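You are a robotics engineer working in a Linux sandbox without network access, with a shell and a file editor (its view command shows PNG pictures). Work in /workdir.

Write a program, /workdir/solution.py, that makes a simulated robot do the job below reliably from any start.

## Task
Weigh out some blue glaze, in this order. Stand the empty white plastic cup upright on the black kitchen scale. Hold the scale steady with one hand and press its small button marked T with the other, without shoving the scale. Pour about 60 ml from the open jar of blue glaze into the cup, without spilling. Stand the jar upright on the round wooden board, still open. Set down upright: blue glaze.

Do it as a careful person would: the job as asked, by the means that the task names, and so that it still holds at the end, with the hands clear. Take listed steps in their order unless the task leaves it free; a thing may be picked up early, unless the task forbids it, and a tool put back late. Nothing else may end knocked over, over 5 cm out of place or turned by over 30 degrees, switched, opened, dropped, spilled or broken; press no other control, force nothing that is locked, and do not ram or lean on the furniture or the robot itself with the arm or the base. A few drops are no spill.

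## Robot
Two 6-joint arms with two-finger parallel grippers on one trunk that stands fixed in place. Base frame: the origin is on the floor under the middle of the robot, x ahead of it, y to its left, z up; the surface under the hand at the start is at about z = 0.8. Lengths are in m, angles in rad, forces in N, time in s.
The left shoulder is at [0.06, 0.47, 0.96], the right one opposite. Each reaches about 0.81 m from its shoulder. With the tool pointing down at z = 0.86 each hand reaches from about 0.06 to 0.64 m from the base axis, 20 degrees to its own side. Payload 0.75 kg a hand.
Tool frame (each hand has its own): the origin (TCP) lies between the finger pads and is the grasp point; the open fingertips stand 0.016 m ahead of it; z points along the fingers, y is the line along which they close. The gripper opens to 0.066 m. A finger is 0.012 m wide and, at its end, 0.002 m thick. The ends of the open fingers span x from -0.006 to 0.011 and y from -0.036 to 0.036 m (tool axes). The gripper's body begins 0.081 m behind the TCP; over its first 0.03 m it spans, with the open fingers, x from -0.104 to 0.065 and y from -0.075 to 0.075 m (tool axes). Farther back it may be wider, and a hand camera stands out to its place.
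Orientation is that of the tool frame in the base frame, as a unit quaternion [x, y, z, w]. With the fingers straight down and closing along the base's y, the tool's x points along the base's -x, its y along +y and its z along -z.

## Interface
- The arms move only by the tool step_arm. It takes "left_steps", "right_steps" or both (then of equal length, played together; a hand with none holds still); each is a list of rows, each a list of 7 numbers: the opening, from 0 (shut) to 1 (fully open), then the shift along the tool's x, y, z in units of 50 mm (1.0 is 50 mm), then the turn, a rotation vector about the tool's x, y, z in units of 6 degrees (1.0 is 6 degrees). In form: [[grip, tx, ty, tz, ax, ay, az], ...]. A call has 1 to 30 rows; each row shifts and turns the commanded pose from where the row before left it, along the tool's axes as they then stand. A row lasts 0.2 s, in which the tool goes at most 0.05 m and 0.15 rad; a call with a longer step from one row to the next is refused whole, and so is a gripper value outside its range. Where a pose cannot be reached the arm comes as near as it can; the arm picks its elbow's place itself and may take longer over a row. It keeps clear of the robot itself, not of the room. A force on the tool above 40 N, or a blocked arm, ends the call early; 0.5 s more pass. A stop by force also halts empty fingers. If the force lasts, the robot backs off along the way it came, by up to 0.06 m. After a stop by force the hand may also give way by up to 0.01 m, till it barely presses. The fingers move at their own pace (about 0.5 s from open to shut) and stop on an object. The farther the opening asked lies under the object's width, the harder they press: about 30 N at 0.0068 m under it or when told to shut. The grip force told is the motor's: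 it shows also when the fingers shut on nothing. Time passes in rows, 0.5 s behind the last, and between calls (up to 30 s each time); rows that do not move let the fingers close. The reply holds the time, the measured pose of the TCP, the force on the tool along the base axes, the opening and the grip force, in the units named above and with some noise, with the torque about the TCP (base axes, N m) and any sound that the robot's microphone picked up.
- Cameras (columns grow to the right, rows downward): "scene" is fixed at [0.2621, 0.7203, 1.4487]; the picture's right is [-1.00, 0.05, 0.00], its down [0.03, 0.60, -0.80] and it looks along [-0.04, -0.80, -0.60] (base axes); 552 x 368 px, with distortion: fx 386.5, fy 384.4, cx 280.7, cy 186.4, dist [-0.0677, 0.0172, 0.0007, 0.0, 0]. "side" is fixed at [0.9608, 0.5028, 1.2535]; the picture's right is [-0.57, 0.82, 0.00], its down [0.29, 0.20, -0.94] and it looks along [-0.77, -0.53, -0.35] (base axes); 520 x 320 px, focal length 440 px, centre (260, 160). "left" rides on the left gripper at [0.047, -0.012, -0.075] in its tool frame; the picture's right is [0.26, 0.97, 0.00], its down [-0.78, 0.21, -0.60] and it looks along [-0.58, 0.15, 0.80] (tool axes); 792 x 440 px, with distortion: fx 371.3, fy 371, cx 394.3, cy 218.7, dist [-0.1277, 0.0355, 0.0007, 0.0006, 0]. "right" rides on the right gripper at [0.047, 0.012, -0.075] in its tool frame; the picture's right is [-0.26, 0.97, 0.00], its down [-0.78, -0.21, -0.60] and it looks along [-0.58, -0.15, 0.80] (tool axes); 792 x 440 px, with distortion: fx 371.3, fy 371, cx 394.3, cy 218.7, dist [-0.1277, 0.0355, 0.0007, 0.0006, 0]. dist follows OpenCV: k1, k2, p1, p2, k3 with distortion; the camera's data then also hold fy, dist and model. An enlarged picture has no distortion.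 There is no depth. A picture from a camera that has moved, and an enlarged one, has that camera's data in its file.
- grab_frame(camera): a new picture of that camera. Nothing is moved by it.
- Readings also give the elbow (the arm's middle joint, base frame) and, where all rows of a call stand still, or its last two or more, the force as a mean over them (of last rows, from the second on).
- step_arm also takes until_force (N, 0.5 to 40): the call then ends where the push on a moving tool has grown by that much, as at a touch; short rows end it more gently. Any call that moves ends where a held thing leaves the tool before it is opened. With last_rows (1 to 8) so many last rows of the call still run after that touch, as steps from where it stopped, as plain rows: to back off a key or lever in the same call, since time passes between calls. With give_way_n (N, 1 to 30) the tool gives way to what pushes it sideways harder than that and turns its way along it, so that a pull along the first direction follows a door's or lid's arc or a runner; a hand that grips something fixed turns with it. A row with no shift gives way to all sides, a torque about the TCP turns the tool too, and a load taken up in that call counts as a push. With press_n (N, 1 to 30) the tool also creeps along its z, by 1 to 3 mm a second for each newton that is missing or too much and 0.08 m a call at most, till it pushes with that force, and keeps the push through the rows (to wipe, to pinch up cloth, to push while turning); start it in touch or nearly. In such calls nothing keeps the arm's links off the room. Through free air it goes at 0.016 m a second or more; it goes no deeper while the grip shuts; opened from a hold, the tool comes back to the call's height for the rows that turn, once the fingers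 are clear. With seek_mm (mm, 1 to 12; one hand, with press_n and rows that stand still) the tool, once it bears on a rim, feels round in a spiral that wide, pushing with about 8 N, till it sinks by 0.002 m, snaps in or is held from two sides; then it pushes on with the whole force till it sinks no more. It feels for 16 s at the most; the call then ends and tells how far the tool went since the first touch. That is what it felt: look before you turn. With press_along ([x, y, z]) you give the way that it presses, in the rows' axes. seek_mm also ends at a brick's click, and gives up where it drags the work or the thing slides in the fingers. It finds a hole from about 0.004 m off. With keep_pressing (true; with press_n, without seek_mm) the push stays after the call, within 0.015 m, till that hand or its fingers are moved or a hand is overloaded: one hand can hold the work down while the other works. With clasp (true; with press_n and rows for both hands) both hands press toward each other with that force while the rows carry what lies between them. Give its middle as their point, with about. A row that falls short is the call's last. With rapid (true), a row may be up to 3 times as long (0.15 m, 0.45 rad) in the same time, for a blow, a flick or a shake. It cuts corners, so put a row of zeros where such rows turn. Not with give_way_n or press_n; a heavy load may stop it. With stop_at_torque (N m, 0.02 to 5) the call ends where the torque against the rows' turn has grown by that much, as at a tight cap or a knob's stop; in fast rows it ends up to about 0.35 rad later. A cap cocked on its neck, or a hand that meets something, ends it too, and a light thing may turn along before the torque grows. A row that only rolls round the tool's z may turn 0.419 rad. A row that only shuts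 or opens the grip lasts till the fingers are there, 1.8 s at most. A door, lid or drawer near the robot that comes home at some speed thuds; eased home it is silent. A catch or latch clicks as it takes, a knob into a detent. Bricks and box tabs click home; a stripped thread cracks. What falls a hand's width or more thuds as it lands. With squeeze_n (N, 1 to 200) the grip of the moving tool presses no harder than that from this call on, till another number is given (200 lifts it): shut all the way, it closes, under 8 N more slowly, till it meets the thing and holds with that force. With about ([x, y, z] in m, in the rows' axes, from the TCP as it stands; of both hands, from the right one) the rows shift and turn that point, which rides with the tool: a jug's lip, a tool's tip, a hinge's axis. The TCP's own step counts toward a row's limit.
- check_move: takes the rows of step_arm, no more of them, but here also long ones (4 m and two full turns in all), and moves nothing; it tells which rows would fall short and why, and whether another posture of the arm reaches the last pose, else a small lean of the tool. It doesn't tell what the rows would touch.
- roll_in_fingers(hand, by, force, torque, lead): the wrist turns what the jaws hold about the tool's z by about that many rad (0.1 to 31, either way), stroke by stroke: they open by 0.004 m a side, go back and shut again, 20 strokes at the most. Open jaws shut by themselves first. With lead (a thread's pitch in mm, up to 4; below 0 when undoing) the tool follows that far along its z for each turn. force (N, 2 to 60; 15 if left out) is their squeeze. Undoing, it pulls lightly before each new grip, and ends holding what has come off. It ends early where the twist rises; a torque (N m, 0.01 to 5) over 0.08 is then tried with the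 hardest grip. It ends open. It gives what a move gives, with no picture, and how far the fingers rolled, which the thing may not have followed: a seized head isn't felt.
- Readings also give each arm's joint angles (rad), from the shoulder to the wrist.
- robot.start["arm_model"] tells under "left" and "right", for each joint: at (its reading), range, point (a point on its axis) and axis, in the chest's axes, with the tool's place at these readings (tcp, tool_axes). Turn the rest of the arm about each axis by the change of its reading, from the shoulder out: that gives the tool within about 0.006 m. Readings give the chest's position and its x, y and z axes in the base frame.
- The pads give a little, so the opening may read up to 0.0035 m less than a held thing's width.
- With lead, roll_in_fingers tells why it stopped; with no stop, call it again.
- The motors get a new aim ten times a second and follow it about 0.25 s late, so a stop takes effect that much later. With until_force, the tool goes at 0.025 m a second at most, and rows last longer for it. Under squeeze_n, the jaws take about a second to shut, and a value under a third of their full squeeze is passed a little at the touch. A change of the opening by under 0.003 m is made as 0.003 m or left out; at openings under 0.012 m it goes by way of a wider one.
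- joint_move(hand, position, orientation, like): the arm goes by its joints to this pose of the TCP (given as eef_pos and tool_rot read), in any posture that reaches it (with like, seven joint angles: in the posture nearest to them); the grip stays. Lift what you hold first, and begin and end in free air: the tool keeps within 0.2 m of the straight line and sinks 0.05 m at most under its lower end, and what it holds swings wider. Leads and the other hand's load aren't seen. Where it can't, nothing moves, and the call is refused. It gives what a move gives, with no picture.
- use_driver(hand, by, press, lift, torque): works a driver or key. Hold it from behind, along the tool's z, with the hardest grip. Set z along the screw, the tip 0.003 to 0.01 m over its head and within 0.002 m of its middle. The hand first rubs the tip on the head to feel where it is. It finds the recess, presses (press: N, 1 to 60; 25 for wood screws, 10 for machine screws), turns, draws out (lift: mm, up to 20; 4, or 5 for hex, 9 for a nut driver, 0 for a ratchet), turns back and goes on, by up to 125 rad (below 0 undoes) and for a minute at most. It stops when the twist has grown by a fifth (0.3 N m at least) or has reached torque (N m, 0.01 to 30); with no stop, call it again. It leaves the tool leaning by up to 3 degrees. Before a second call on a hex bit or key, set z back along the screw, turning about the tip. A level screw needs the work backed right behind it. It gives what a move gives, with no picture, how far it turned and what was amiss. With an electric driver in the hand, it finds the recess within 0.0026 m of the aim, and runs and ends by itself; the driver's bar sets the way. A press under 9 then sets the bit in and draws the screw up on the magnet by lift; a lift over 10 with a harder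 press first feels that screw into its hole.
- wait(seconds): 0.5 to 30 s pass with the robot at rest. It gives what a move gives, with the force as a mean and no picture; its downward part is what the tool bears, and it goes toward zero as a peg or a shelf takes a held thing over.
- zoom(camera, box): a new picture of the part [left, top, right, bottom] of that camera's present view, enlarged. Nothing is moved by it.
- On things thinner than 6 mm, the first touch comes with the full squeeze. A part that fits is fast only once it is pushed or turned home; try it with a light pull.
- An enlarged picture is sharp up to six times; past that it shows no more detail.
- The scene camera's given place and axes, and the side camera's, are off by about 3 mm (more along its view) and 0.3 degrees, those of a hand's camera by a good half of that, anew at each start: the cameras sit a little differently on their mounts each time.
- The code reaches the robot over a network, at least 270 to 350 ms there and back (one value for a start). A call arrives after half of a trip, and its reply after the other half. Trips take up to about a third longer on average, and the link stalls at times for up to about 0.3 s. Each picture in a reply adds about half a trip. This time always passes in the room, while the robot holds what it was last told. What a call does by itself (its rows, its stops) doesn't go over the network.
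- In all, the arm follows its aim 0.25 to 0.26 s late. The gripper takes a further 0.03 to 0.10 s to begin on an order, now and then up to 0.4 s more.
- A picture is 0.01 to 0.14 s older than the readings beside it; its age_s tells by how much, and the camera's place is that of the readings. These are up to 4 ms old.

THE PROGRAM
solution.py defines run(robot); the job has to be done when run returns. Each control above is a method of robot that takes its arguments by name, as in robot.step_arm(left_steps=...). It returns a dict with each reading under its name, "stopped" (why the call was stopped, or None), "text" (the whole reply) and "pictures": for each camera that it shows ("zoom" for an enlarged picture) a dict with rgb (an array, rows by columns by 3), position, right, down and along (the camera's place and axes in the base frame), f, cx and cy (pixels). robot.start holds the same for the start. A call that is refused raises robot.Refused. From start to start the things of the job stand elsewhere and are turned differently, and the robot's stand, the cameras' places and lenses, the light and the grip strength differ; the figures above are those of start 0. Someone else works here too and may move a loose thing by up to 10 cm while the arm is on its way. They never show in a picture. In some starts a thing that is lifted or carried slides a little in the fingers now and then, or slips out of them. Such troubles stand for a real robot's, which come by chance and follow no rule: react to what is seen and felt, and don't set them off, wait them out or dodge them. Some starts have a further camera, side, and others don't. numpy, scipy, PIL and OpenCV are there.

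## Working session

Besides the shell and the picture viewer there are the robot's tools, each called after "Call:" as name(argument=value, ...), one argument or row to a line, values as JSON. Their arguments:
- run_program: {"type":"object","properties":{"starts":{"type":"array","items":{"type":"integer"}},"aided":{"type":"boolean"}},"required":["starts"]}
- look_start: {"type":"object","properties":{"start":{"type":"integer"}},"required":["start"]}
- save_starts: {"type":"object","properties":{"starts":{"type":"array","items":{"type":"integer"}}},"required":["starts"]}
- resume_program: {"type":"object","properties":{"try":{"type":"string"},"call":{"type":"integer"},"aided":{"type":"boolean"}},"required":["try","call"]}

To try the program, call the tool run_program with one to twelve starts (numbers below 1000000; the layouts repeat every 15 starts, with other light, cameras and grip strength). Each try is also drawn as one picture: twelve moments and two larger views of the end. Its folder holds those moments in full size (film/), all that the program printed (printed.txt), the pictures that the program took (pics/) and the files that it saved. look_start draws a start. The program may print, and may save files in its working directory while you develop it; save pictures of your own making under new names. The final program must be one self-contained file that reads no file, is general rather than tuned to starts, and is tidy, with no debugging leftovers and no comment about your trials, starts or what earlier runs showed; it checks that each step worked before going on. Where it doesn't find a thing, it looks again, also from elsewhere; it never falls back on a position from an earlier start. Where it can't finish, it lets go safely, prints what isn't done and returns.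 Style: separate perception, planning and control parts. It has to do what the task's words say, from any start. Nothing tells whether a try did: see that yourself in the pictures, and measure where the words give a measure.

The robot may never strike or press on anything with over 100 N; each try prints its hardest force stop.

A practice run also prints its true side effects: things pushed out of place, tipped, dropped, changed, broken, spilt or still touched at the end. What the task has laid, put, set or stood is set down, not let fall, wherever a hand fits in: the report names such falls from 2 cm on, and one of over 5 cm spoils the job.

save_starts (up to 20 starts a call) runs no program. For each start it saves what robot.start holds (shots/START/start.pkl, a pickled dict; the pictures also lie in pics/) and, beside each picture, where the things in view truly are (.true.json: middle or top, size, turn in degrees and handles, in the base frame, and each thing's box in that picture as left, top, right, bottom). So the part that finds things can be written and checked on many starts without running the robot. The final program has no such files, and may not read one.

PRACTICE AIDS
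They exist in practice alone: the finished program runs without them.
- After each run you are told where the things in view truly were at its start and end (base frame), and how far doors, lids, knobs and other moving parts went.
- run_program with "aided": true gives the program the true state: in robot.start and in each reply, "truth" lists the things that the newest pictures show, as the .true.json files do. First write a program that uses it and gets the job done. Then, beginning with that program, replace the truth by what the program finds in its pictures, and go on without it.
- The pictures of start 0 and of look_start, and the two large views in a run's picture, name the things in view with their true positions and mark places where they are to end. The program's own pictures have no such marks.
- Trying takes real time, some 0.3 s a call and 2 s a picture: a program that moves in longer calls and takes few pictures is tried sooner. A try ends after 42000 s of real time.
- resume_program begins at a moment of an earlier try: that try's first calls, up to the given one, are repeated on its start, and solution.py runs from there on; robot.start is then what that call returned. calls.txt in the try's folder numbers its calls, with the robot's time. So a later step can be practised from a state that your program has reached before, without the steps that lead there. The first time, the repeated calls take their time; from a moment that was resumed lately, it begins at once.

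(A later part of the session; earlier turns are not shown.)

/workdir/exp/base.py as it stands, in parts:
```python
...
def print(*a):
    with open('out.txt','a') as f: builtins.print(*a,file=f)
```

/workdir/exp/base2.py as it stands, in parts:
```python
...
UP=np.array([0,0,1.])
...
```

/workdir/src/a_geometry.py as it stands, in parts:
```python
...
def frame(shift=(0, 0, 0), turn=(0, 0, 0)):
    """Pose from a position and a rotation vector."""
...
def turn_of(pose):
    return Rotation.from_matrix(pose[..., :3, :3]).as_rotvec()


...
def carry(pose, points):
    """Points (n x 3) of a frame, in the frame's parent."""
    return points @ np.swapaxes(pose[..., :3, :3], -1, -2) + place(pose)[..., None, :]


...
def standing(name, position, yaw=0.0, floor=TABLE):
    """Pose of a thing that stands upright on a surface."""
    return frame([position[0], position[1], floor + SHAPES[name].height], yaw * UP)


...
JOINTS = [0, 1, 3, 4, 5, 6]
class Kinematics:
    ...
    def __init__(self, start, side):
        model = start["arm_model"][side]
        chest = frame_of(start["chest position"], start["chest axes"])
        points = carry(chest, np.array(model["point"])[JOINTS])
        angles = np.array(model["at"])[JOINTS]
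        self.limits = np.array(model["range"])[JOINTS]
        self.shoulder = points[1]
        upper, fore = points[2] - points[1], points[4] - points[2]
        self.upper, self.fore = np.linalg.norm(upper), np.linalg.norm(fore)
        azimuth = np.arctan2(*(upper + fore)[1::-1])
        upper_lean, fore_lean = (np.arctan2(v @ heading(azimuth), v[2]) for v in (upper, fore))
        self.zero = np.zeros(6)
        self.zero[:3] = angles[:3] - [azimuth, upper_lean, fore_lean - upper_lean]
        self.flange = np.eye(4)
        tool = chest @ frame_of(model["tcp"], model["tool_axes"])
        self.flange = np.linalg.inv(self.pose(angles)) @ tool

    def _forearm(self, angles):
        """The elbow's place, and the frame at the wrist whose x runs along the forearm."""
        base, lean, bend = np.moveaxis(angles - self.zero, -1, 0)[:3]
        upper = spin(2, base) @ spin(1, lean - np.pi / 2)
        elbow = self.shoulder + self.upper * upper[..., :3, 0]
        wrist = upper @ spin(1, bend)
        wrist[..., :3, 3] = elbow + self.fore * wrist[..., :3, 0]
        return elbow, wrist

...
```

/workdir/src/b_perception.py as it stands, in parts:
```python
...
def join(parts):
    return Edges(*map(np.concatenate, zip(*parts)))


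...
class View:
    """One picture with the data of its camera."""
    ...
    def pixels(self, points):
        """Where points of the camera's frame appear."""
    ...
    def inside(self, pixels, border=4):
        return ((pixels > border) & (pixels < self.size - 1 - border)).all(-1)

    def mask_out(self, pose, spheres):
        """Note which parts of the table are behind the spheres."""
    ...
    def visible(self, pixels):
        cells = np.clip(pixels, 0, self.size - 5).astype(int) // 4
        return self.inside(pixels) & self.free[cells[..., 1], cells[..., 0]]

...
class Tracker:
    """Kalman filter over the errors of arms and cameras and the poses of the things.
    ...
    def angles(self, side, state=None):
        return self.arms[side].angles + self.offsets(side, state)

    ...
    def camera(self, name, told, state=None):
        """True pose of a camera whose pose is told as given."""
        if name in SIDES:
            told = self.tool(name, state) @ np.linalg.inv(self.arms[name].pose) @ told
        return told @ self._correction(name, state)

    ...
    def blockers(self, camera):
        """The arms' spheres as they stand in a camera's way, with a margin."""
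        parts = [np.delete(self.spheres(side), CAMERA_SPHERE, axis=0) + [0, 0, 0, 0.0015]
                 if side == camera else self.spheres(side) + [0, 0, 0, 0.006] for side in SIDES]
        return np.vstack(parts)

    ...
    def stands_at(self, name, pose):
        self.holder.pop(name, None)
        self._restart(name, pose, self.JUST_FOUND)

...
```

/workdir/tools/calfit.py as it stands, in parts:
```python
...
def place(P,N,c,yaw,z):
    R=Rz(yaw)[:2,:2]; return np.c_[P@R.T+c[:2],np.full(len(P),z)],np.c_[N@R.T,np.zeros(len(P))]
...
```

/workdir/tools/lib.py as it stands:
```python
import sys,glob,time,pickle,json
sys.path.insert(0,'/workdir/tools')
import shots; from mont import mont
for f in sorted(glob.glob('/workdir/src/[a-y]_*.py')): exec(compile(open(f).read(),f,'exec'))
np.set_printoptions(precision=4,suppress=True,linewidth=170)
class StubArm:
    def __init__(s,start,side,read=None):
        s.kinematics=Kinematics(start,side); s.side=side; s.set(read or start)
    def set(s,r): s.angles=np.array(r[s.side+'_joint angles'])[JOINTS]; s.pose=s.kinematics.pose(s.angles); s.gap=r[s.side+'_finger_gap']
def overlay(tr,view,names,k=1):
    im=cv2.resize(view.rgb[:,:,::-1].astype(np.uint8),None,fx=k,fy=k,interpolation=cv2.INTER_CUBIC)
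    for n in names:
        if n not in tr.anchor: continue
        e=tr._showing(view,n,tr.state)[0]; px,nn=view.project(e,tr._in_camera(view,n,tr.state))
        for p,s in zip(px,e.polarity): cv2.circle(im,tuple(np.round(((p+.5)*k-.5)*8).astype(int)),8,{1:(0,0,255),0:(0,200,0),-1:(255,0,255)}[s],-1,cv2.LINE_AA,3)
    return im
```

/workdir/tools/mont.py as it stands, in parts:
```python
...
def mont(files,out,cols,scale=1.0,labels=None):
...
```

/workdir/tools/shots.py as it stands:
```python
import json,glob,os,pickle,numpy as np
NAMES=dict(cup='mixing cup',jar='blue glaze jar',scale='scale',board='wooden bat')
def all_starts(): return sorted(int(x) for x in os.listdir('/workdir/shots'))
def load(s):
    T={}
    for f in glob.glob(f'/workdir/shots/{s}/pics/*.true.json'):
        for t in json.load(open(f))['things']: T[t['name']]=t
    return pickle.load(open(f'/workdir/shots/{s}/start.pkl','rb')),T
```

View /workdir/view/a.png

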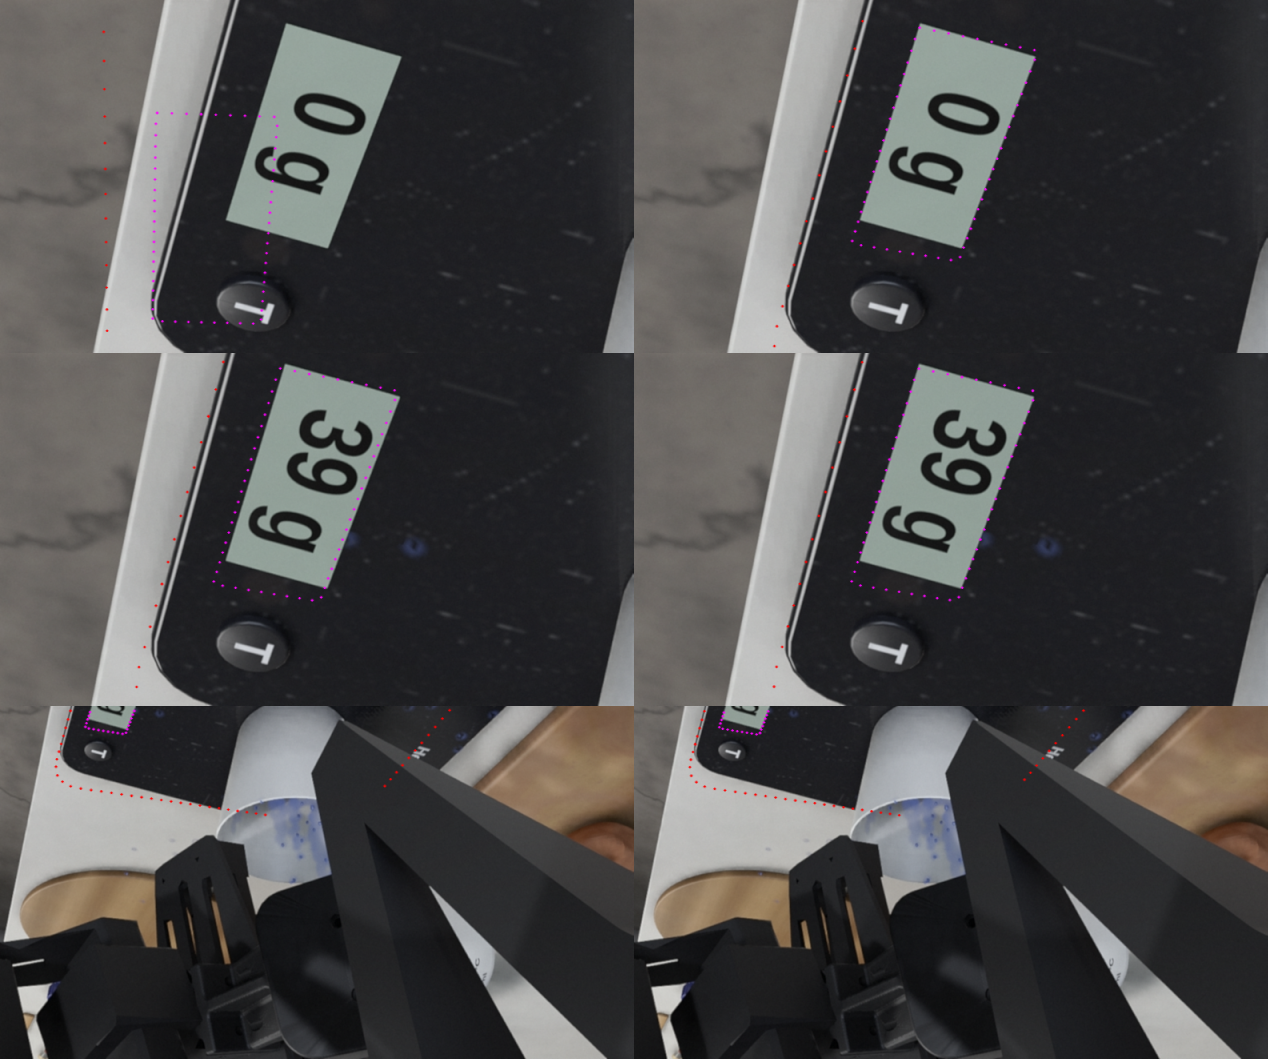

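```bash
cd /workdir && cat > /tmp/t5.py <<'E'
exec(open('/workdir/tools/lib.py').read())
D=pickle.load(open(f'runs/011_start2/log.pkl','rb')); arms={h:StubArm(D['start'],h) for h in SIDES}
ims=[]
for l in D['log']:
    if l['tag'] not in('full',): continue
    for a in arms.values(): a.set(l['read'])
    print(l['cam'],np.degrees(arms['left'].angles), l['read']['left_eef_pos'],place(arms['left'].pose)); print({k:v.get('centre',v.get('top')) for k,v in l['truth'].items()})
    for k in(0,1):
        tr=Tracker(arms,['scene','side'])
        tr.state[tr.part['left joints']]=k*np.radians([-1.8,-1.3,1.3,5.4,-.6,2.3]); tr.state[tr.part['right joints']]=np.radians([1.5,.4,-1.4,-3.5,1.6,.3])
        tr.stands_at('scale',standing('scale',[.373,-.032],-91*DEG));tr.stands_at('board',standing('board',l['truth']['wooden bat']['centre']));tr.stands_at('cup',standing('cup',l['truth']['mixing cup']['centre'],floor=.818))
        v=View(l['cam'],l['pic']); v.mask_out(tr.camera(v.camera,v.pose),tr.blockers(v.camera)); ims.append(overlay(tr,v,['scale','board','cup']))
mont(ims,'view/a.png',2,1,['']*len(ims))
E
python3 /tmp/t5.py; cat exp/e6.py | head -40; cat tools/calfit.py
```

```text
left [ 48.0139  -4.4118 102.7886  11.6883  72.3073 -50.9932] [0.2762, 0.1724, 1.0264] [0.1957 0.1271 1.0267]
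{'mixing cup': [0.392, -0.032, 0.856], 'scale pan': [0.391, -0.032, 0.818], 'scale': [0.373, -0.032, 0.809], 'scale tare button': [0.286, -0.085, 0.819], 'blue glaze jar': [0.304, -0.183, 0.841], 'wooden bat': [0.375, -0.36, 0.804], 'rolling pin': [0.535, -0.34, 0.828], 'large ball of soft clay': [0.6, 0.06, 0.834], 'small ball of soft clay': [0.61, -0.055, 0.831], 'clay board': [0.605, 0.0, 0.806], 'wooden rib': [0.58, 0.222, 0.803], 'cut-out clay disc': [0.65, -0.35, 0.809], 'blue glaze jar lid': [0.35, -0.56, 0.807], 'bisque test tile': [0.52, -0.62, 0.804], 'cordless drill': [0.608, 0.399, 0.893], 'small round pot': [0.799, -0.074, 0.946], 'scrap dish': [0.65, -0.33, 0.818]}
def run(robot):
    b=Bot2(robot,DQ2); T=b.truth
    def C(n): b.pic('scene'); return np.array(T[n].get('centre',T[n].get('top')))
    def disp(): return np.array(T['scale']['centre'])+Rz(T['scale']['yaw'])@np.array([0,-.087,.009])
    b.go('right',np.array([.25,-.36,1.05]),DOWN@Rz(-40))
    d=az(120); R=rv(np.cross(UP,d)*np.radians(6))@pinch(d); h='left'
    cup=C('mixing cup'); g=np.array([*cup[:2],.874])+d*.0385-R[:,0]*.003
    b.go(h,g+UP*.06,R,fix=1,grip=.5); cup=C('mixing cup'); g=np.array([*cup[:2],.874])+d*.0385-R[:,0]*.003; b.go(h,g+UP*.04,R,fix=1); b.go(h,g,R,v=.01,fix=2); b.shut(h,0,squeeze_n=12)
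    b.go(h,g+UP*.06,R,v=.015,fix=1); pan=C('scale pan'); g2=g+pan-np.array([*cup[:2],.8])
    b.go(h,g2+UP*.03,R,fix=1); b.go(h,g2,R,v=.005,fix=1)
    b.shut(h,.4); b.go(h,g2-R[:,2]*.08,R,v=.015,fix=1)
    for k in range(2):
        sc=C('scale'); Y=Rz(T['scale']['yaw']); spot={'left':sc+Y@np.array([-.062,-.09,.009]),'right':sc+Y@np.array([.055,-.087,.012])}
        RR={'left':Rx(-15)@Rz(90)@DOWN,'right':Rx(15)@Rz(-90)@DOWN}
        RR={'left':Rx(-28)@DOWN,'right':Rx(0)@DOWN}
        for h in spot: b.go(h,spot[h]-RR[h][:,2]*(.12 if k==0 else .05)-RR[h][:,0]*.003,RR[h],grip=0.,fix=1)
    b.pic('left')
    for h in spot:
        print(h); R=RR[h]; g=spot[h]-R[:,2]*.016-R[:,0]*.003
        b.go(h,g+UP*.012,R,v=.01,fix=1)
        for i in range(12):
            z0=b.true(h)[0][2]; b.send({h:[[0,*(R.T@UP*-.0025/.05),0,0,0]]}); p=b.true(h)[0]; F=b.r[h+'_wrist_force']
            print(i,np.round((p-g)*1e3,1),F,T['scale tare button']['now'],T['scale']['centre'])
            if F[2]>(11 if h=='left' else 19): break
        b.pic('left'); b.pic('right')
    for h in ('right','left'):
        b.go(h,spot[h]+UP*.08,RR[h],v=.015); b.pic('left')
    b.go('right',np.array([.28,-.25,1.02]),DOWN@Rz(-40))
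    R=Rx(-35)@Rz(-90)@DOWN; look=np.array([-.45,.12,.88]); cam=disp()+np.array([-.02,.27,.27]); v=disp()-cam; v/=np.linalg.norm(v)
    Q=Rot.align_vectors([v],[R@look])[0].as_matrix(); R=Q@R
    b.go('left',cam-R@np.array([.047,-.012,-.075]),R,grip=1.); c=b.pic('left')
    def view():
        p,R=b.true('left'); p0,R0=b.pose('left'); c=b.pic('left',tag='full'); d=dict(c)
        for k in('right','down','along'): d[k]=R@R0.T@c[k]
        d['position']=p+R@R0.T@(c['position']-p0); return d
    cl=view()
    def zoom(P,k,tag):
        uv=proj(cl,P)[0]; b.pic('left',[uv[0]-k*1.8,uv[1]-k,uv[0]+k*1.8,uv[1]+k],tag)
    h='right'; d=az(160); jar=C('blue glaze jar'); R=rv(np.cross(UP,d)*np.radians(12))@pinch(d,0)
    g=np.array([*jar[:2],.883])-d*.0305-R[:,0]*.005
exec(open('exp/base.py').read()); del print
import glob
from scipy.optimize import least_squares
from scipy.ndimage import map_coordinates
import sys; sys.path.insert(0,'tools'); from mont import mont
def rrect(w,h,r,cx=0,cy=0,step=.004):
    P=[];N=[]
    for k,(sx,sy) in enumerate([(1,1),(-1,1),(-1,-1),(1,-1)]):
        for a in np.linspace(k*np.pi/2,(k+1)*np.pi/2,max(int(r*1.57/step),0)+2)[1:-1]:
            P.append([sx*(w/2-r)+r*np.cos(a),sy*(h/2-r)+r*np.sin(a)]);N.append([np.cos(a),np.sin(a)])
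    m=max(r,.002)
    for s in(1,-1):
        for t in np.arange(-w/2+m,w/2-m,step): P.append([t,s*h/2]);N.append([0,s])
        for t in np.arange(-h/2+m,h/2-m,step): P.append([s*w/2,t]);N.append([s,0])
    return np.array(P)+[cx,cy],np.array(N,float)
def place(P,N,c,yaw,z):
    R=Rz(yaw)[:2,:2]; return np.c_[P@R.T+c[:2],np.full(len(P),z)],np.c_[N@R.T,np.zeros(len(P))]
def ring(c,r,z,n=40):
    a=np.linspace(0,2*np.pi,n,endpoint=False); N=np.c_[np.cos(a),np.sin(a),0*a]; return N*r+[c[0],c[1],z],N
def moved(c,x,piv):
    Q=rv(x[:3]); d=dict(c)
    for k in('right','down','along'): d[k]=Q@c[k]
    d['position']=piv+Q@(c['position']-piv)+x[3:]; return d
res=[];ims=[]
for run in sys.argv[1:]:
  D=pickle.load(open(run+'/log.pkl','rb')); L=[l for l in D['log'] if l['tag']=='cal']
  for h in('left','right'):
    Ls=[l for l in L if l['cam']==h]
    mx=np.max([l['pic']['rgb'].min(2) for l in Ls],0); std=np.sort([cv2.blur(l['pic']['rgb'].mean(2),(5,5)) for l in Ls],0)[-1]
    fm=(std<125); fm[:95]=0; fm=cv2.dilate(cv2.morphologyEx(fm.astype(np.uint8),cv2.MORPH_OPEN,np.ones((9,9))),np.ones((11,11)))
    for l in Ls:
        c=l['pic']; T=l['truth']; sc=np.array(T['scale']['centre']); yaw=T['scale']['yaw']
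        A=[place(*rrect(.17,.22,.018),sc,yaw,.8165),place(*rrect(.0607,.025,0,0,-.087,.002),sc,yaw,.8182),ring(T['wooden bat']['centre'],.115,.808,90)]
        sg=np.concatenate([np.full(len(a[0]),s) for a,s in zip(A,(1,-1,1))]); P=np.vstack([a[0] for a in A]); N=np.vstack([a[1] for a in A])
        g=cv2.GaussianBlur(np.sqrt(c['rgb'][:,:,2].astype(np.float32)+5),(0,0),1)
        piv=np.array(l['read'][h+'_eef_pos'])
        def geo(x):
            d=moved(c,x,piv); uv=proj(d,P); T3=np.cross([0,0,1],N); t=proj(d,P+T3*1e-3)-uv; n=np.c_[t[:,1],-t[:,0]]; n/=np.linalg.norm(n,axis=1)[:,None]
            n*=np.sign(((proj(d,P+N*1e-3)-uv)*n).sum(1))[:,None]
            Pc=P-d['position']; ok=(uv[:,0]>4)&(uv[:,0]<787)&(uv[:,1]>4)&(uv[:,1]<435)&((Pc@d['along'])/np.linalg.norm(Pc,axis=1)>.55)
            ok[ok]=fm[uv[ok,1].astype(int),uv[ok,0].astype(int)]==0
            return uv,n,ok
        gb=cv2.GaussianBlur(g,(0,0),3); gx=cv2.Sobel(gb,cv2.CV_32F,1,0)/8; gy=cv2.Sobel(gb,cv2.CV_32F,0,1)/8
        def score(x):
            uv,n,ok=geo(x); i=uv[ok].astype(int); v=(gx[i[:,1],i[:,0]]*n[ok,0]+gy[i[:,1],i[:,0]]*n[ok,1])*sg[ok]
            return np.tanh(v/.3).sum()
        rng=np.random.default_rng(0); mu=np.zeros(6); sd=np.r_[[.06]*3,[.005]*3]
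        for it in range(7):
            X=mu+sd*rng.normal(size=(500 if it<1 else 150,6)); s=np.array([score(x) for x in X]); B=X[np.argsort(-s)[:10]]; mu=B[0]*.5+B.mean(0)*.5 if it else B[0]; sd=np.maximum(B.std(0)*.5+sd*.35,1e-3)
        x=mu
        for W in(10,6,4,3,3):
            uv,n,ok=geo(x); ts=np.arange(-W,W+.01,.25); S=uv[ok,None]+n[ok,None]*ts[None,:,None]
            v=np.gradient(map_coordinates(g,[S[...,1],S[...,0]],order=1,mode='nearest'),axis=1)*4*sg[ok,None]; j=v.argmax(1); good=(v.max(1)>.4)&(j>0)&(j<len(ts)-1)
            tgt=S[np.arange(len(j)),j][good]; ix=np.where(ok)[0][good]; nn=n[ix]
            f=lambda x:np.r_[((proj(moved(c,x,piv),P[ix])-tgt)*nn).sum(1),x[:3]/.1,x[3:]/.02]
            o=least_squares(f,x,loss='cauchy',f_scale=.7); x=o.x
        cov=np.linalg.inv(o.jac.T@o.jac); sdv=np.sqrt(np.diag(cov))
        print(run[-8:],h,np.round(np.degrees(x[:3]),1),np.round(x[3:]*1e3,1),'n',len(ix),ok.sum(),'med',np.round(np.median(np.abs(o.fun)),2),'sd',np.round(np.degrees(sdv[:3]).max(),1),np.round(sdv[3:].max()*1e3,1))
        res.append(dict(run=run,h=h,x=x,cov=cov,read=l['read'],n=len(ix),frac=len(ix)/ok.sum(),start=D['start']['arm_model']))
        im=c['rgb'][:,:,::-1].copy(); uv,n,ok=geo(x)
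        for p in uv[ok]: cv2.circle(im,tuple(np.round(p).astype(int)),1,(0,0,255),-1)
        ims.append(im)
pickle.dump(res,open('/tmp/cal.pkl','wb')); mont(ims[:24],'view/a.png',4,.5)
```

View /workdir/view/a.png

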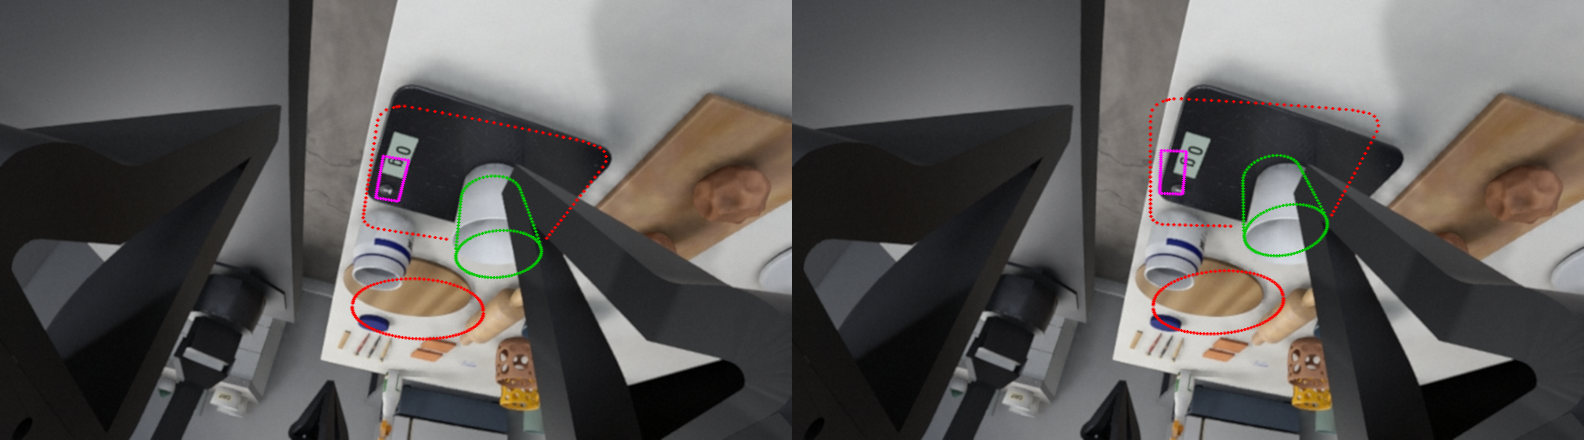

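```bash
cd /workdir && cat > /tmp/t6.py <<'E'
exec(open('/workdir/tools/lib.py').read())
st,_=shots.load(2)
for h in SIDES:
    m=st['arm_model'][h]; print(h); print(np.c_[m['at'],m['axis'],m['point'],m['range']])
for run in ('004_start2','004_start8','011_start2','012_start2','013_start2'):
    D=pickle.load(open(f'runs/{run}/log.pkl','rb'))
    for h in SIDES:
        a=StubArm(D['start'],h); E=[]
        for l in D['log']:
            a.set(l['read']); P=frame(l['read'][h+'_eef_pos'],Rotation.from_quat(l['read'][h+'_tool_rot']).as_rotvec())
            E.append([np.linalg.norm(place(P-a.pose)),np.linalg.norm(turn_of(np.linalg.inv(P)@a.pose)),a.angles[3]])
        E=np.array(E); print(run,h,E[:,0].max(),E[:,1].max(),E[:,2].min(),E[:,2].max())
E
python3 /tmp/t6.py
```

```text
left
[[ 1.0687  0.      0.     -1.      0.06    0.47   -0.0481 -3.0543  3.0543]
 [ 0.4119  0.8766  0.4813  0.      0.06    0.47    0.     -1.8151  1.2217]
 [ 0.      0.      0.      0.      0.06    0.47    0.      0.      0.    ]
 [ 0.9273  0.8766  0.4813  0.      0.1441  0.3169  0.2511  0.0349  3.1067]
 [ 0.0016 -0.4684  0.8532 -0.2296  0.2377  0.1463  0.297  -3.0543  3.0543]
 [ 1.8153  0.8767  0.481  -0.0015  0.2846  0.061   0.32   -1.8326  2.1991]
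 [ 1.0662  0.0075 -0.0105  0.9999  0.2838  0.0621  0.2152 -3.0543  3.0543]]
right
[[ 0.8678  0.      0.      1.      0.06   -0.47   -0.048  -3.0543  3.0543]
 [ 0.0658 -0.7629  0.6466  0.      0.06   -0.47    0.     -1.8151  1.2217]
 [ 0.      0.      0.      0.      0.06   -0.47    0.      0.      0.    ]
 [ 1.4186 -0.7629  0.6466  0.      0.1112 -0.4096  0.2954  0.0349  3.1067]
 [ 0.0019  0.6442  0.76    0.0863  0.24   -0.2576  0.3127 -3.0543  3.0543]
 [ 1.6687 -0.763   0.6464  0.0018  0.3044 -0.1816  0.3213 -1.8326  2.1991]
 [ 0.8646 -0.0088 -0.0076 -0.9999  0.3035 -0.1824  0.2166 -3.0543  3.0543]]
004_start2 left 0.2329859380555144 3.106042179394375 -0.435 0.435
004_start2 right 0.0008524067018865726 0.0036999661610443804 -0.452 0.433
004_start8 left 0.36873933378773466 3.121580742790466 -0.445 0.436
004_start8 right 0.0008608350904158766 0.0039059182324694733 -0.445 0.431
011_start2 left 0.1553250239720176 2.9612386530406103 -0.082 0.503
011_start2 right 0.0013397776649827571 0.004467564622179961 -1.377 0.072
012_start2 left 0.1753760269118357 3.0181425374657915 0.143 0.157
012_start2 right 0.00085278163906548 0.0034399086340211526 -1.278 0.005
013_start2 left 0.39262174255398696 0.9135828585054144 -0.093 0.239
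013_start2 right 0.0008964749802630393 0.002816485576908424 -0.182 0.068
```

```bash
cd /workdir && python3 - <<'E'
p='src/a_geometry.py'; s=open(p).read()
s=s.replace('''        angles = np.array(model["at"])[JOINTS]
        self.limits = np.array(model["range"])[JOINTS]
        self.shoulder = points[1]
''','''        mirrored = np.sign(model["axis"][0][2])
        self.signs = np.array([mirrored, 1, 1, mirrored, 1, mirrored])
        angles = self.from_readings(model["at"])
        self.limits = np.sort(self.signs[:, None] * np.array(model["range"])[JOINTS])
        self.shoulder = points[1]
''')
s=s.replace('''    def _forearm(self, angles):''','''    def from_readings(self, readings):
        """The six joint angles, counted the same way round for both arms."""
        return self.signs * np.array(readings)[JOINTS]

    def _forearm(self, angles):''')
open(p,'w').write(s)
p='tools/lib.py'; s=open(p).read()
s=s.replace("s.angles=np.array(r[s.side+'_joint angles'])[JOINTS]","s.angles=s.kinematics.from_readings(r[s.side+'_joint angles'])")
open(p,'w').write(s)
E
python3 /tmp/t6.py | tail -10; sed -i 's/np.radians(\[-1.8,-1.3,1.3,5.4,-.6,2.3\])/np.radians([1.8,-1.3,1.3,-5.4,-.6,-2.3])/' /tmp/t3.py /tmp/t4.py /tmp/t5.py; python3 /tmp/t3.py
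```

```text
004_start2 left 0.001073063257897625 0.002719732049905142 -0.435 0.435
004_start2 right 0.0008524067018865726 0.0036999661610443804 -0.452 0.433
004_start8 left 0.0011160638130168982 0.003994443906302098 -0.436 0.445
004_start8 right 0.0008608350904158766 0.0039059182324694733 -0.445 0.431
011_start2 left 0.0010286262775175848 0.002876591230508144 -0.503 0.082
011_start2 right 0.0013397776649827571 0.004467564622179961 -1.377 0.072
012_start2 left 0.0010334981250656964 0.002810319254129475 -0.157 -0.143
012_start2 right 0.00085278163906548 0.0034399086340211526 -1.278 0.005
013_start2 left 0.000928614951936833 0.00324923661067919 -0.239 0.093
013_start2 right 0.0008964749802630393 0.002816485576908424 -0.182 0.068
d33 ['scale'] 0.94; e46 ['scale'] 0.94; d52 ['scale'] 0.94; e52 ['scale'] 0.94; d54 ['scale'] 0.94; e54 ['scale'] 0.94; d56 ['scale'] 0.95; e56 ['scale'] 0.95; d58 ['scale'] 0.95; e58 ['scale'] 0.95; d60 ['scale'] 0.95; e60 ['scale'] 0.95; d62 ['scale'] 0.95; e62 ['scale'] 0.95; d64 ['scale'] 0.95; e64 ['scale'] 0.95; d66 ['scale'] 0.95; e66 ['scale'] 0.95; d68 ['scale'] 0.95; e68 ['scale'] 0.95; d70 ['scale'] 0.95; e70 ['scale'] 0.95; dend ['scale'] 0.95; w0 ['scale'] 0.87; w1 ['scale'] 0.85; d54 ['scale'] 0.85; d56 ['scale'] 0.86; d58 ['scale'] 0.88; d60 ['scale'] 0.88; d62 ['scale'] 0.88; d64 ['scale'] 0.89; w2 ['scale'] 0.89; w3 ['scale'] 0.92; w4 ['scale'] 0.93; holds0 ['scale'] 0.77; holds1 ['scale'] 0.85; 
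```

View /workdir/view/a.png

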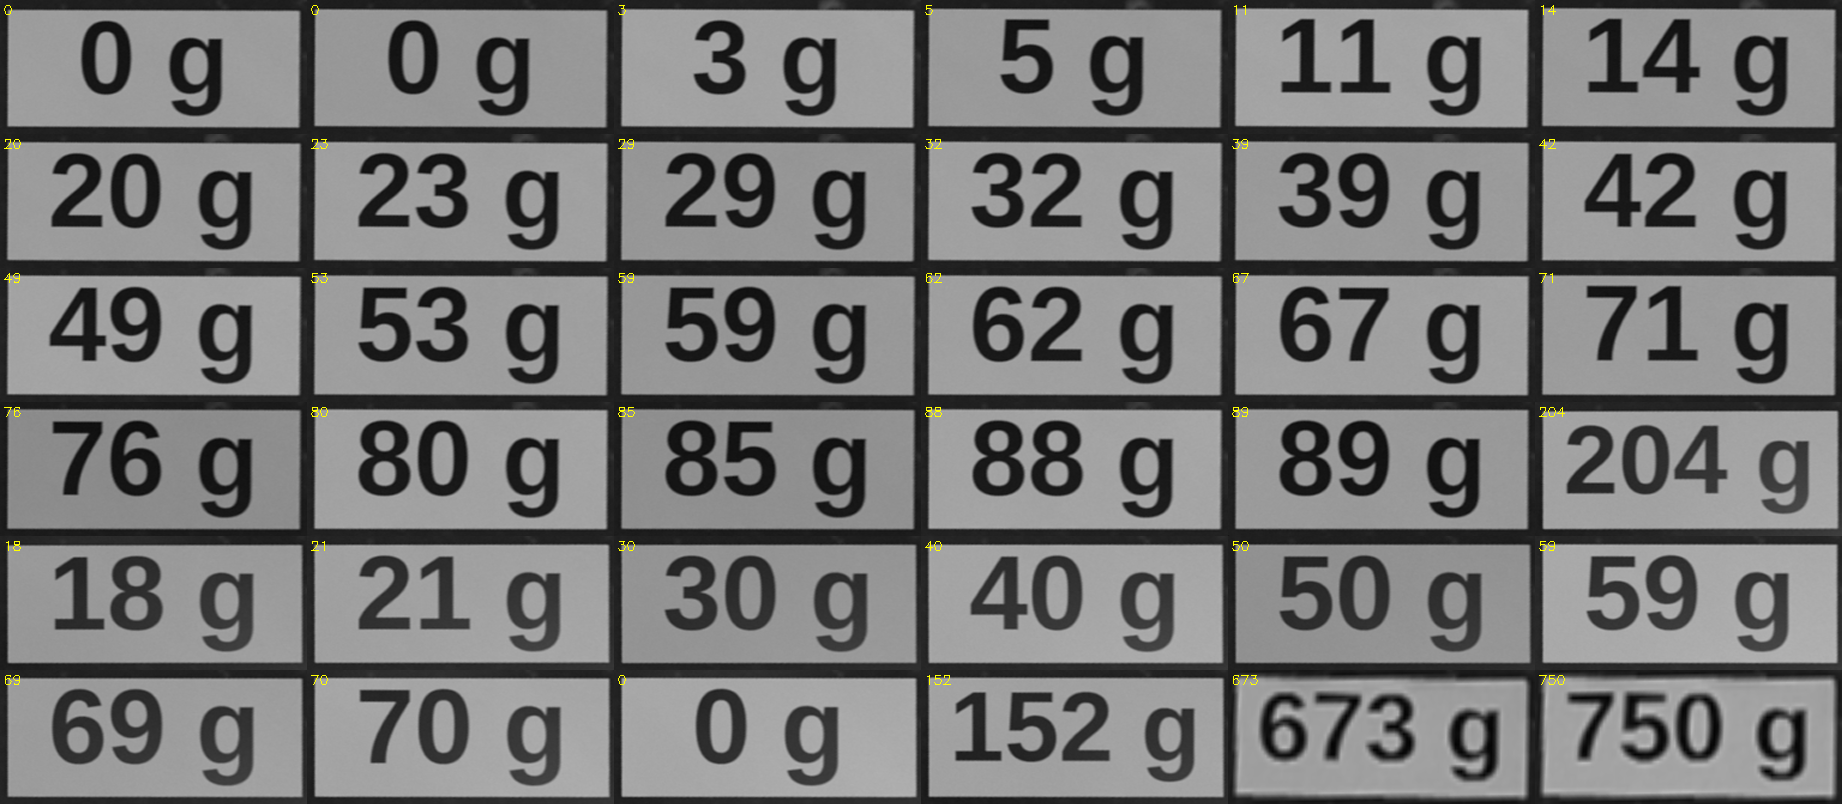

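```bash
cd /workdir && cat > /tmp/t7.py <<'E'
exec(open('/workdir/tools/lib.py').read())
S=[0,1,3,4,5,8,15,100,104]
mont([shots.load(s)[0]['pictures']['scene']['rgb'][:,:,::-1].copy() for s in S],'view/a.png',3,1,[str(s) for s in S])
print(sum('side' in shots.load(s)[0]['pictures'] for s in shots.all_starts()),len(shots.all_starts()))
P=np.array([[*shots.load(s)[0]['left_eef_pos'],*shots.load(s)[0]['right_eef_pos'],*shots.load(s)[0]['pictures']['scene']['position']] for s in shots.all_starts()]); print(P.min(0),P.max(0))
E
python3 /tmp/t7.py
```

```text
60 60
[ 0.2609  0.058   1.0796  0.2582 -0.2583  1.0803 -0.3606 -1.0368  1.3824] [ 0.3165  0.1939  1.1264  0.3535 -0.0745  1.1372  1.0063  0.7203  1.9817]
```

View /workdir/view/a.png

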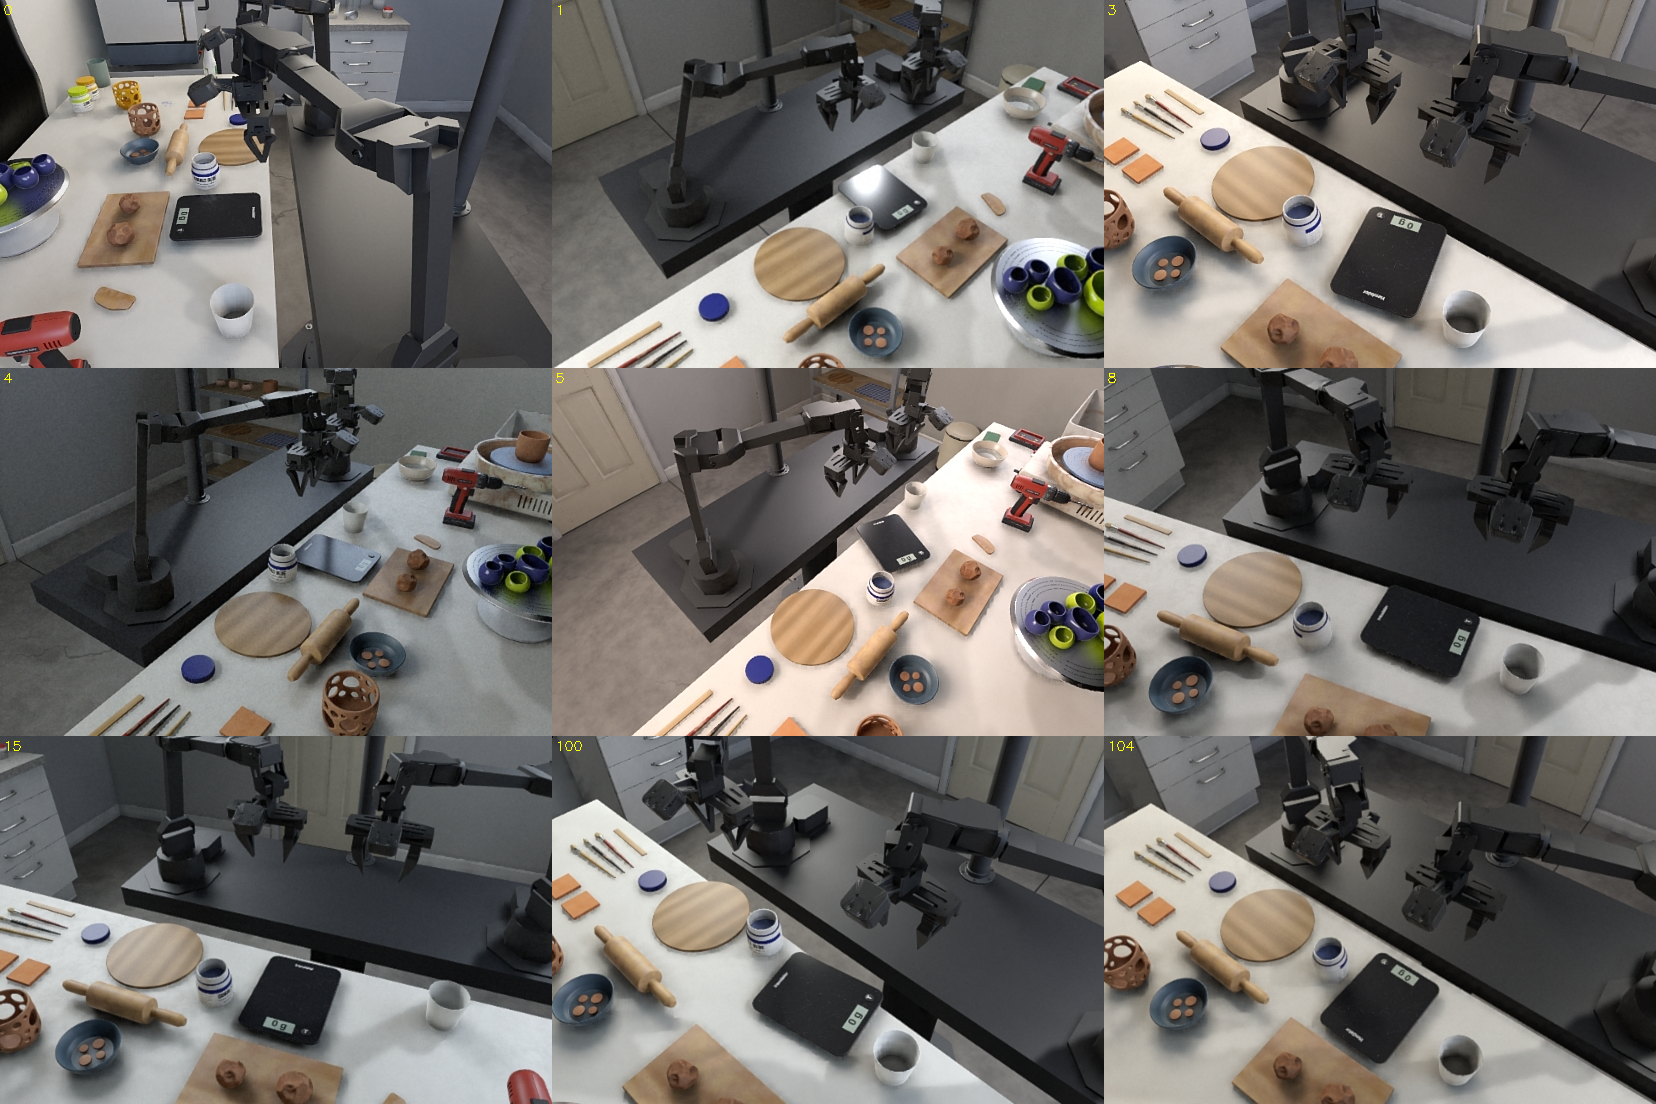

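```bash
cd /workdir && cat > /tmp/t8.py <<'E'
exec(open('/workdir/tools/lib.py').read())
def stats(v,hull,inc):
    px=v.pixels(carry(inc,hull)); m=np.zeros(v.rgb.shape[:2],np.uint8); cv2.fillConvexPoly(m,cv2.convexHull(px.round().astype(np.int32)),1)
    y,x=np.nonzero(m); ok=v.visible(np.c_[x,y]); c=v.rgb[y[ok],x[ok]]
    if len(c)<.6*max(len(x),1) or len(c)<30 or not v.inside(px).mean()>.8: return None
    w=np.log((c[:,0]+15)/(c[:,2]+15)); g=c.mean(1)
    return [np.mean(w<-.25),np.mean(w>.3),np.median(w),np.percentile(g,10)/np.percentile(g,90),np.median(g)]
R={}
for s in shots.all_starts():
    st,T=shots.load(s); arms={h:StubArm(st,h) for h in SIDES}; tr=Tracker(arms,['scene','side'])
    for cam in('scene','side'):
        v=View(cam,st['pictures'][cam]); v.mask_out(v.pose,tr.blockers(cam))
        for n in SHAPES:
            t=T.get(shots.NAMES[n])
            if t is None: continue
            r=stats(v,SHAPES[n].hull,np.linalg.inv(v.pose)@standing(n,t['centre'],t.get('yaw',0)*DEG))
            if r: R.setdefault((cam,n),[]).append(r)
        t=T.get('blue glaze jar lid')
        if t:
            e=place(v.pose); p=np.array(t['centre'])+UP*.007; p=e+(p-e)*(e[2]-.883)/(e[2]-p[2])
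            r=stats(v,SHAPES['jar'].hull,np.linalg.inv(v.pose)@standing('jar',p))
            if r: R.setdefault((cam,'lid'),[]).append(r)
for k,A in R.items():
    A=np.array(A); print(k,len(A),*[f'{n} {np.percentile(A[:,i],[0,5,50,95,100]).round(2)}' for i,n in enumerate(['blue','warm','w','contr'])])
E
python3 /tmp/t8.py
```

```text
('scene', 'scale') 60 blue [0.   0.   0.   0.01 0.02] warm [0. 0. 0. 0. 0.] w [-0.19 -0.14 -0.04  0.08  0.11] contr [0.18 0.19 0.34 0.52 0.61]
('scene', 'board') 59 blue [0.   0.   0.   0.01 0.03] warm [0.02 0.03 0.87 0.97 0.98] w [0.15 0.2  0.39 0.52 0.56] contr [0.55 0.69 0.77 0.82 0.82]
('scene', 'cup') 60 blue [0. 0. 0. 0. 0.] warm [0. 0. 0. 0. 0.] w [-0.09 -0.06  0.05  0.14  0.16] contr [0.2  0.23 0.46 0.56 0.8 ]
('scene', 'jar') 60 blue [0.02 0.05 0.15 0.26 0.32] warm [0.   0.   0.   0.01 0.03] w [-0.13 -0.11  0.    0.1   0.12] contr [0.18 0.2  0.27 0.36 0.57]
('side', 'scale') 60 blue [0.   0.   0.   0.02 0.04] warm [0.   0.   0.   0.02 0.13] w [-0.17 -0.13  0.    0.08  0.11] contr [0.15 0.16 0.24 0.42 0.44]
('side', 'board') 58 blue [0.   0.   0.   0.05 0.07] warm [0.01 0.03 0.47 0.96 0.98] w [0.07 0.13 0.29 0.52 0.55] contr [0.28 0.32 0.63 0.79 0.81]
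('side', 'cup') 57 blue [0. 0. 0. 0. 0.] warm [0.   0.   0.   0.05 0.23] w [-0.12 -0.07  0.02  0.13  0.17] contr [0.43 0.47 0.58 0.73 0.76]
('side', 'jar') 59 blue [0.   0.   0.06 0.11 0.11] warm [0.   0.   0.   0.03 0.04] w [-0.13 -0.08  0.01  0.14  0.18] contr [0.13 0.2  0.39 0.62 0.69]
('scene', 'lid') 1 blue [0.19 0.19 0.19 0.19 0.19] warm [0. 0. 0. 0. 0.] w [0.17 0.17 0.17 0.17 0.17] contr [0.5 0.5 0.5 0.5 0.5]
```

```bash
cd /workdir && cat > /tmp/t9.py <<'E'
import pickle,numpy as np,cv2
D=pickle.load(open('/tmp/digits.pkl','rb'))
# ink columns and rows
for t,im in D[:8]+D[25:27]:
    x=im[8:104,10:246]; ink=(x<(np.median(x)+x.min())/2); c=np.flatnonzero(np.diff(np.r_[0,ink.any(0),0].astype(int)))+10-.5-127.5; r=np.flatnonzero(ink[:,:int(c[1]+117)].any(1))+8-55.5
    print(t,c/4,r[0]/4,r[-1]/4)
acc={}
for t,im in D:
    if len(t)>2: continue
    im=cv2.GaussianBlur(im,(0,0),.7); x=im[10:100,12:244]; lo,hi=np.percentile(x,2),np.percentile(x,70); ink=((hi-im)/(hi-lo)).clip(0,1)
    for k,ch in enumerate(t):
        cx=127.5+4*(-9.6+12*(k-(len(t)-1)/2)); cy=55.5-4*2.2
        p=cv2.getRectSubPix(ink.astype(np.float32),(48,72),(cx,cy)); acc.setdefault(ch,[]).append(p)
B=np.hstack([cv2.resize(np.mean(acc[str(d)],0),(8,12),interpolation=cv2.INTER_AREA) for d in range(10)])
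for row in B: print(''.join('.-+#'[min(3,int(v*3+.5))] for v in row))
E
python3 /tmp/t9.py
```

```text
0 [-15.    -4.75  -2.75  -2.5   -2.25  -1.    -0.25   0.     0.5    1.75
   2.    29.5 ] -9.375 5.625
0 [-15.    -4.75   3.5   14.25  23.25  23.5   24.75  25.5   25.75  26.5
  26.75  27.25  27.5   29.5 ] -9.625 5.375
3 [-15.25  -4.75   3.25  14.25  24.25  24.5   25.    25.75  26.25  26.5
  28.75  29.5 ] -9.625 5.625
5 [-15.25  -4.5    3.25  14.25] -9.875 5.375
11 [-20.75 -10.5   -8.5    1.75   9.5   20.5 ] -9.875 5.125
14 [-20.75 -10.5   -9.5    2.25   9.5   20.5 ] -9.875 5.125
20 [-21.25 -10.75  -8.75   1.5    9.5   20.25] -9.875 5.125
23 [-21.25 -10.75  -9.25   1.5    9.5   20.25] -9.875 5.125
21 [-21.25 -10.5   -8.25   1.75   9.75  20.75] -9.875 5.375
30 [-21.25 -10.5   -8.75   1.5    9.75  20.75] -9.625 5.625
............-......--......-.......................--....------....--......--...
.-+##+-...+##-...-####-..-###+-....-##-..######..-####-.+######-.+####-..-###+-.
.+#++#+..####-..-##--##.-##-+##....+##+.-#+----..+#--##.-----##--#+--##.-##-+#+.
-#+..+#--+.+#-..-+-..+#--+-..##...-#+#+.-#+.....-#+..-......-#+.-#+..+#-+#+..+#-
-#+..+#-...+#-.......##.....-#+...#+-#-.-#+++-..+#----......+#..-#+.-##.+#-..+#-
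-#-..+#-...+#-......+#+...-##+-..++.-#-.-#####+.+#+###+....-#-...-####-.-#+..##-
-#-..+#-...+#-....-+#+....-+##-.-#-.-#-.-+-..+#-+#+.-##-...##...-##-+#+..+#####-
-#-..+#-...+#-...-##-........+#-##+-+#+-.....+#-+#-..+#-..-#+...+#-..+#-..-+-+#-
-#+..+#....+#-...##-....++-..+#-+######+-+-..+#--#+..+#-..+#-...+#-..+#-.--..+#.
.+#--#+..--##+--+##++++--#+-+##.....-#-.-#+-+##..##--##...##....-#+--##--##-+#+.
.-+##+..-######-+######-.+####-.....-#-..+###+-..-+##+-...#+.....+####-..-###+..
...--......................--..............-.......................-.......-....
```

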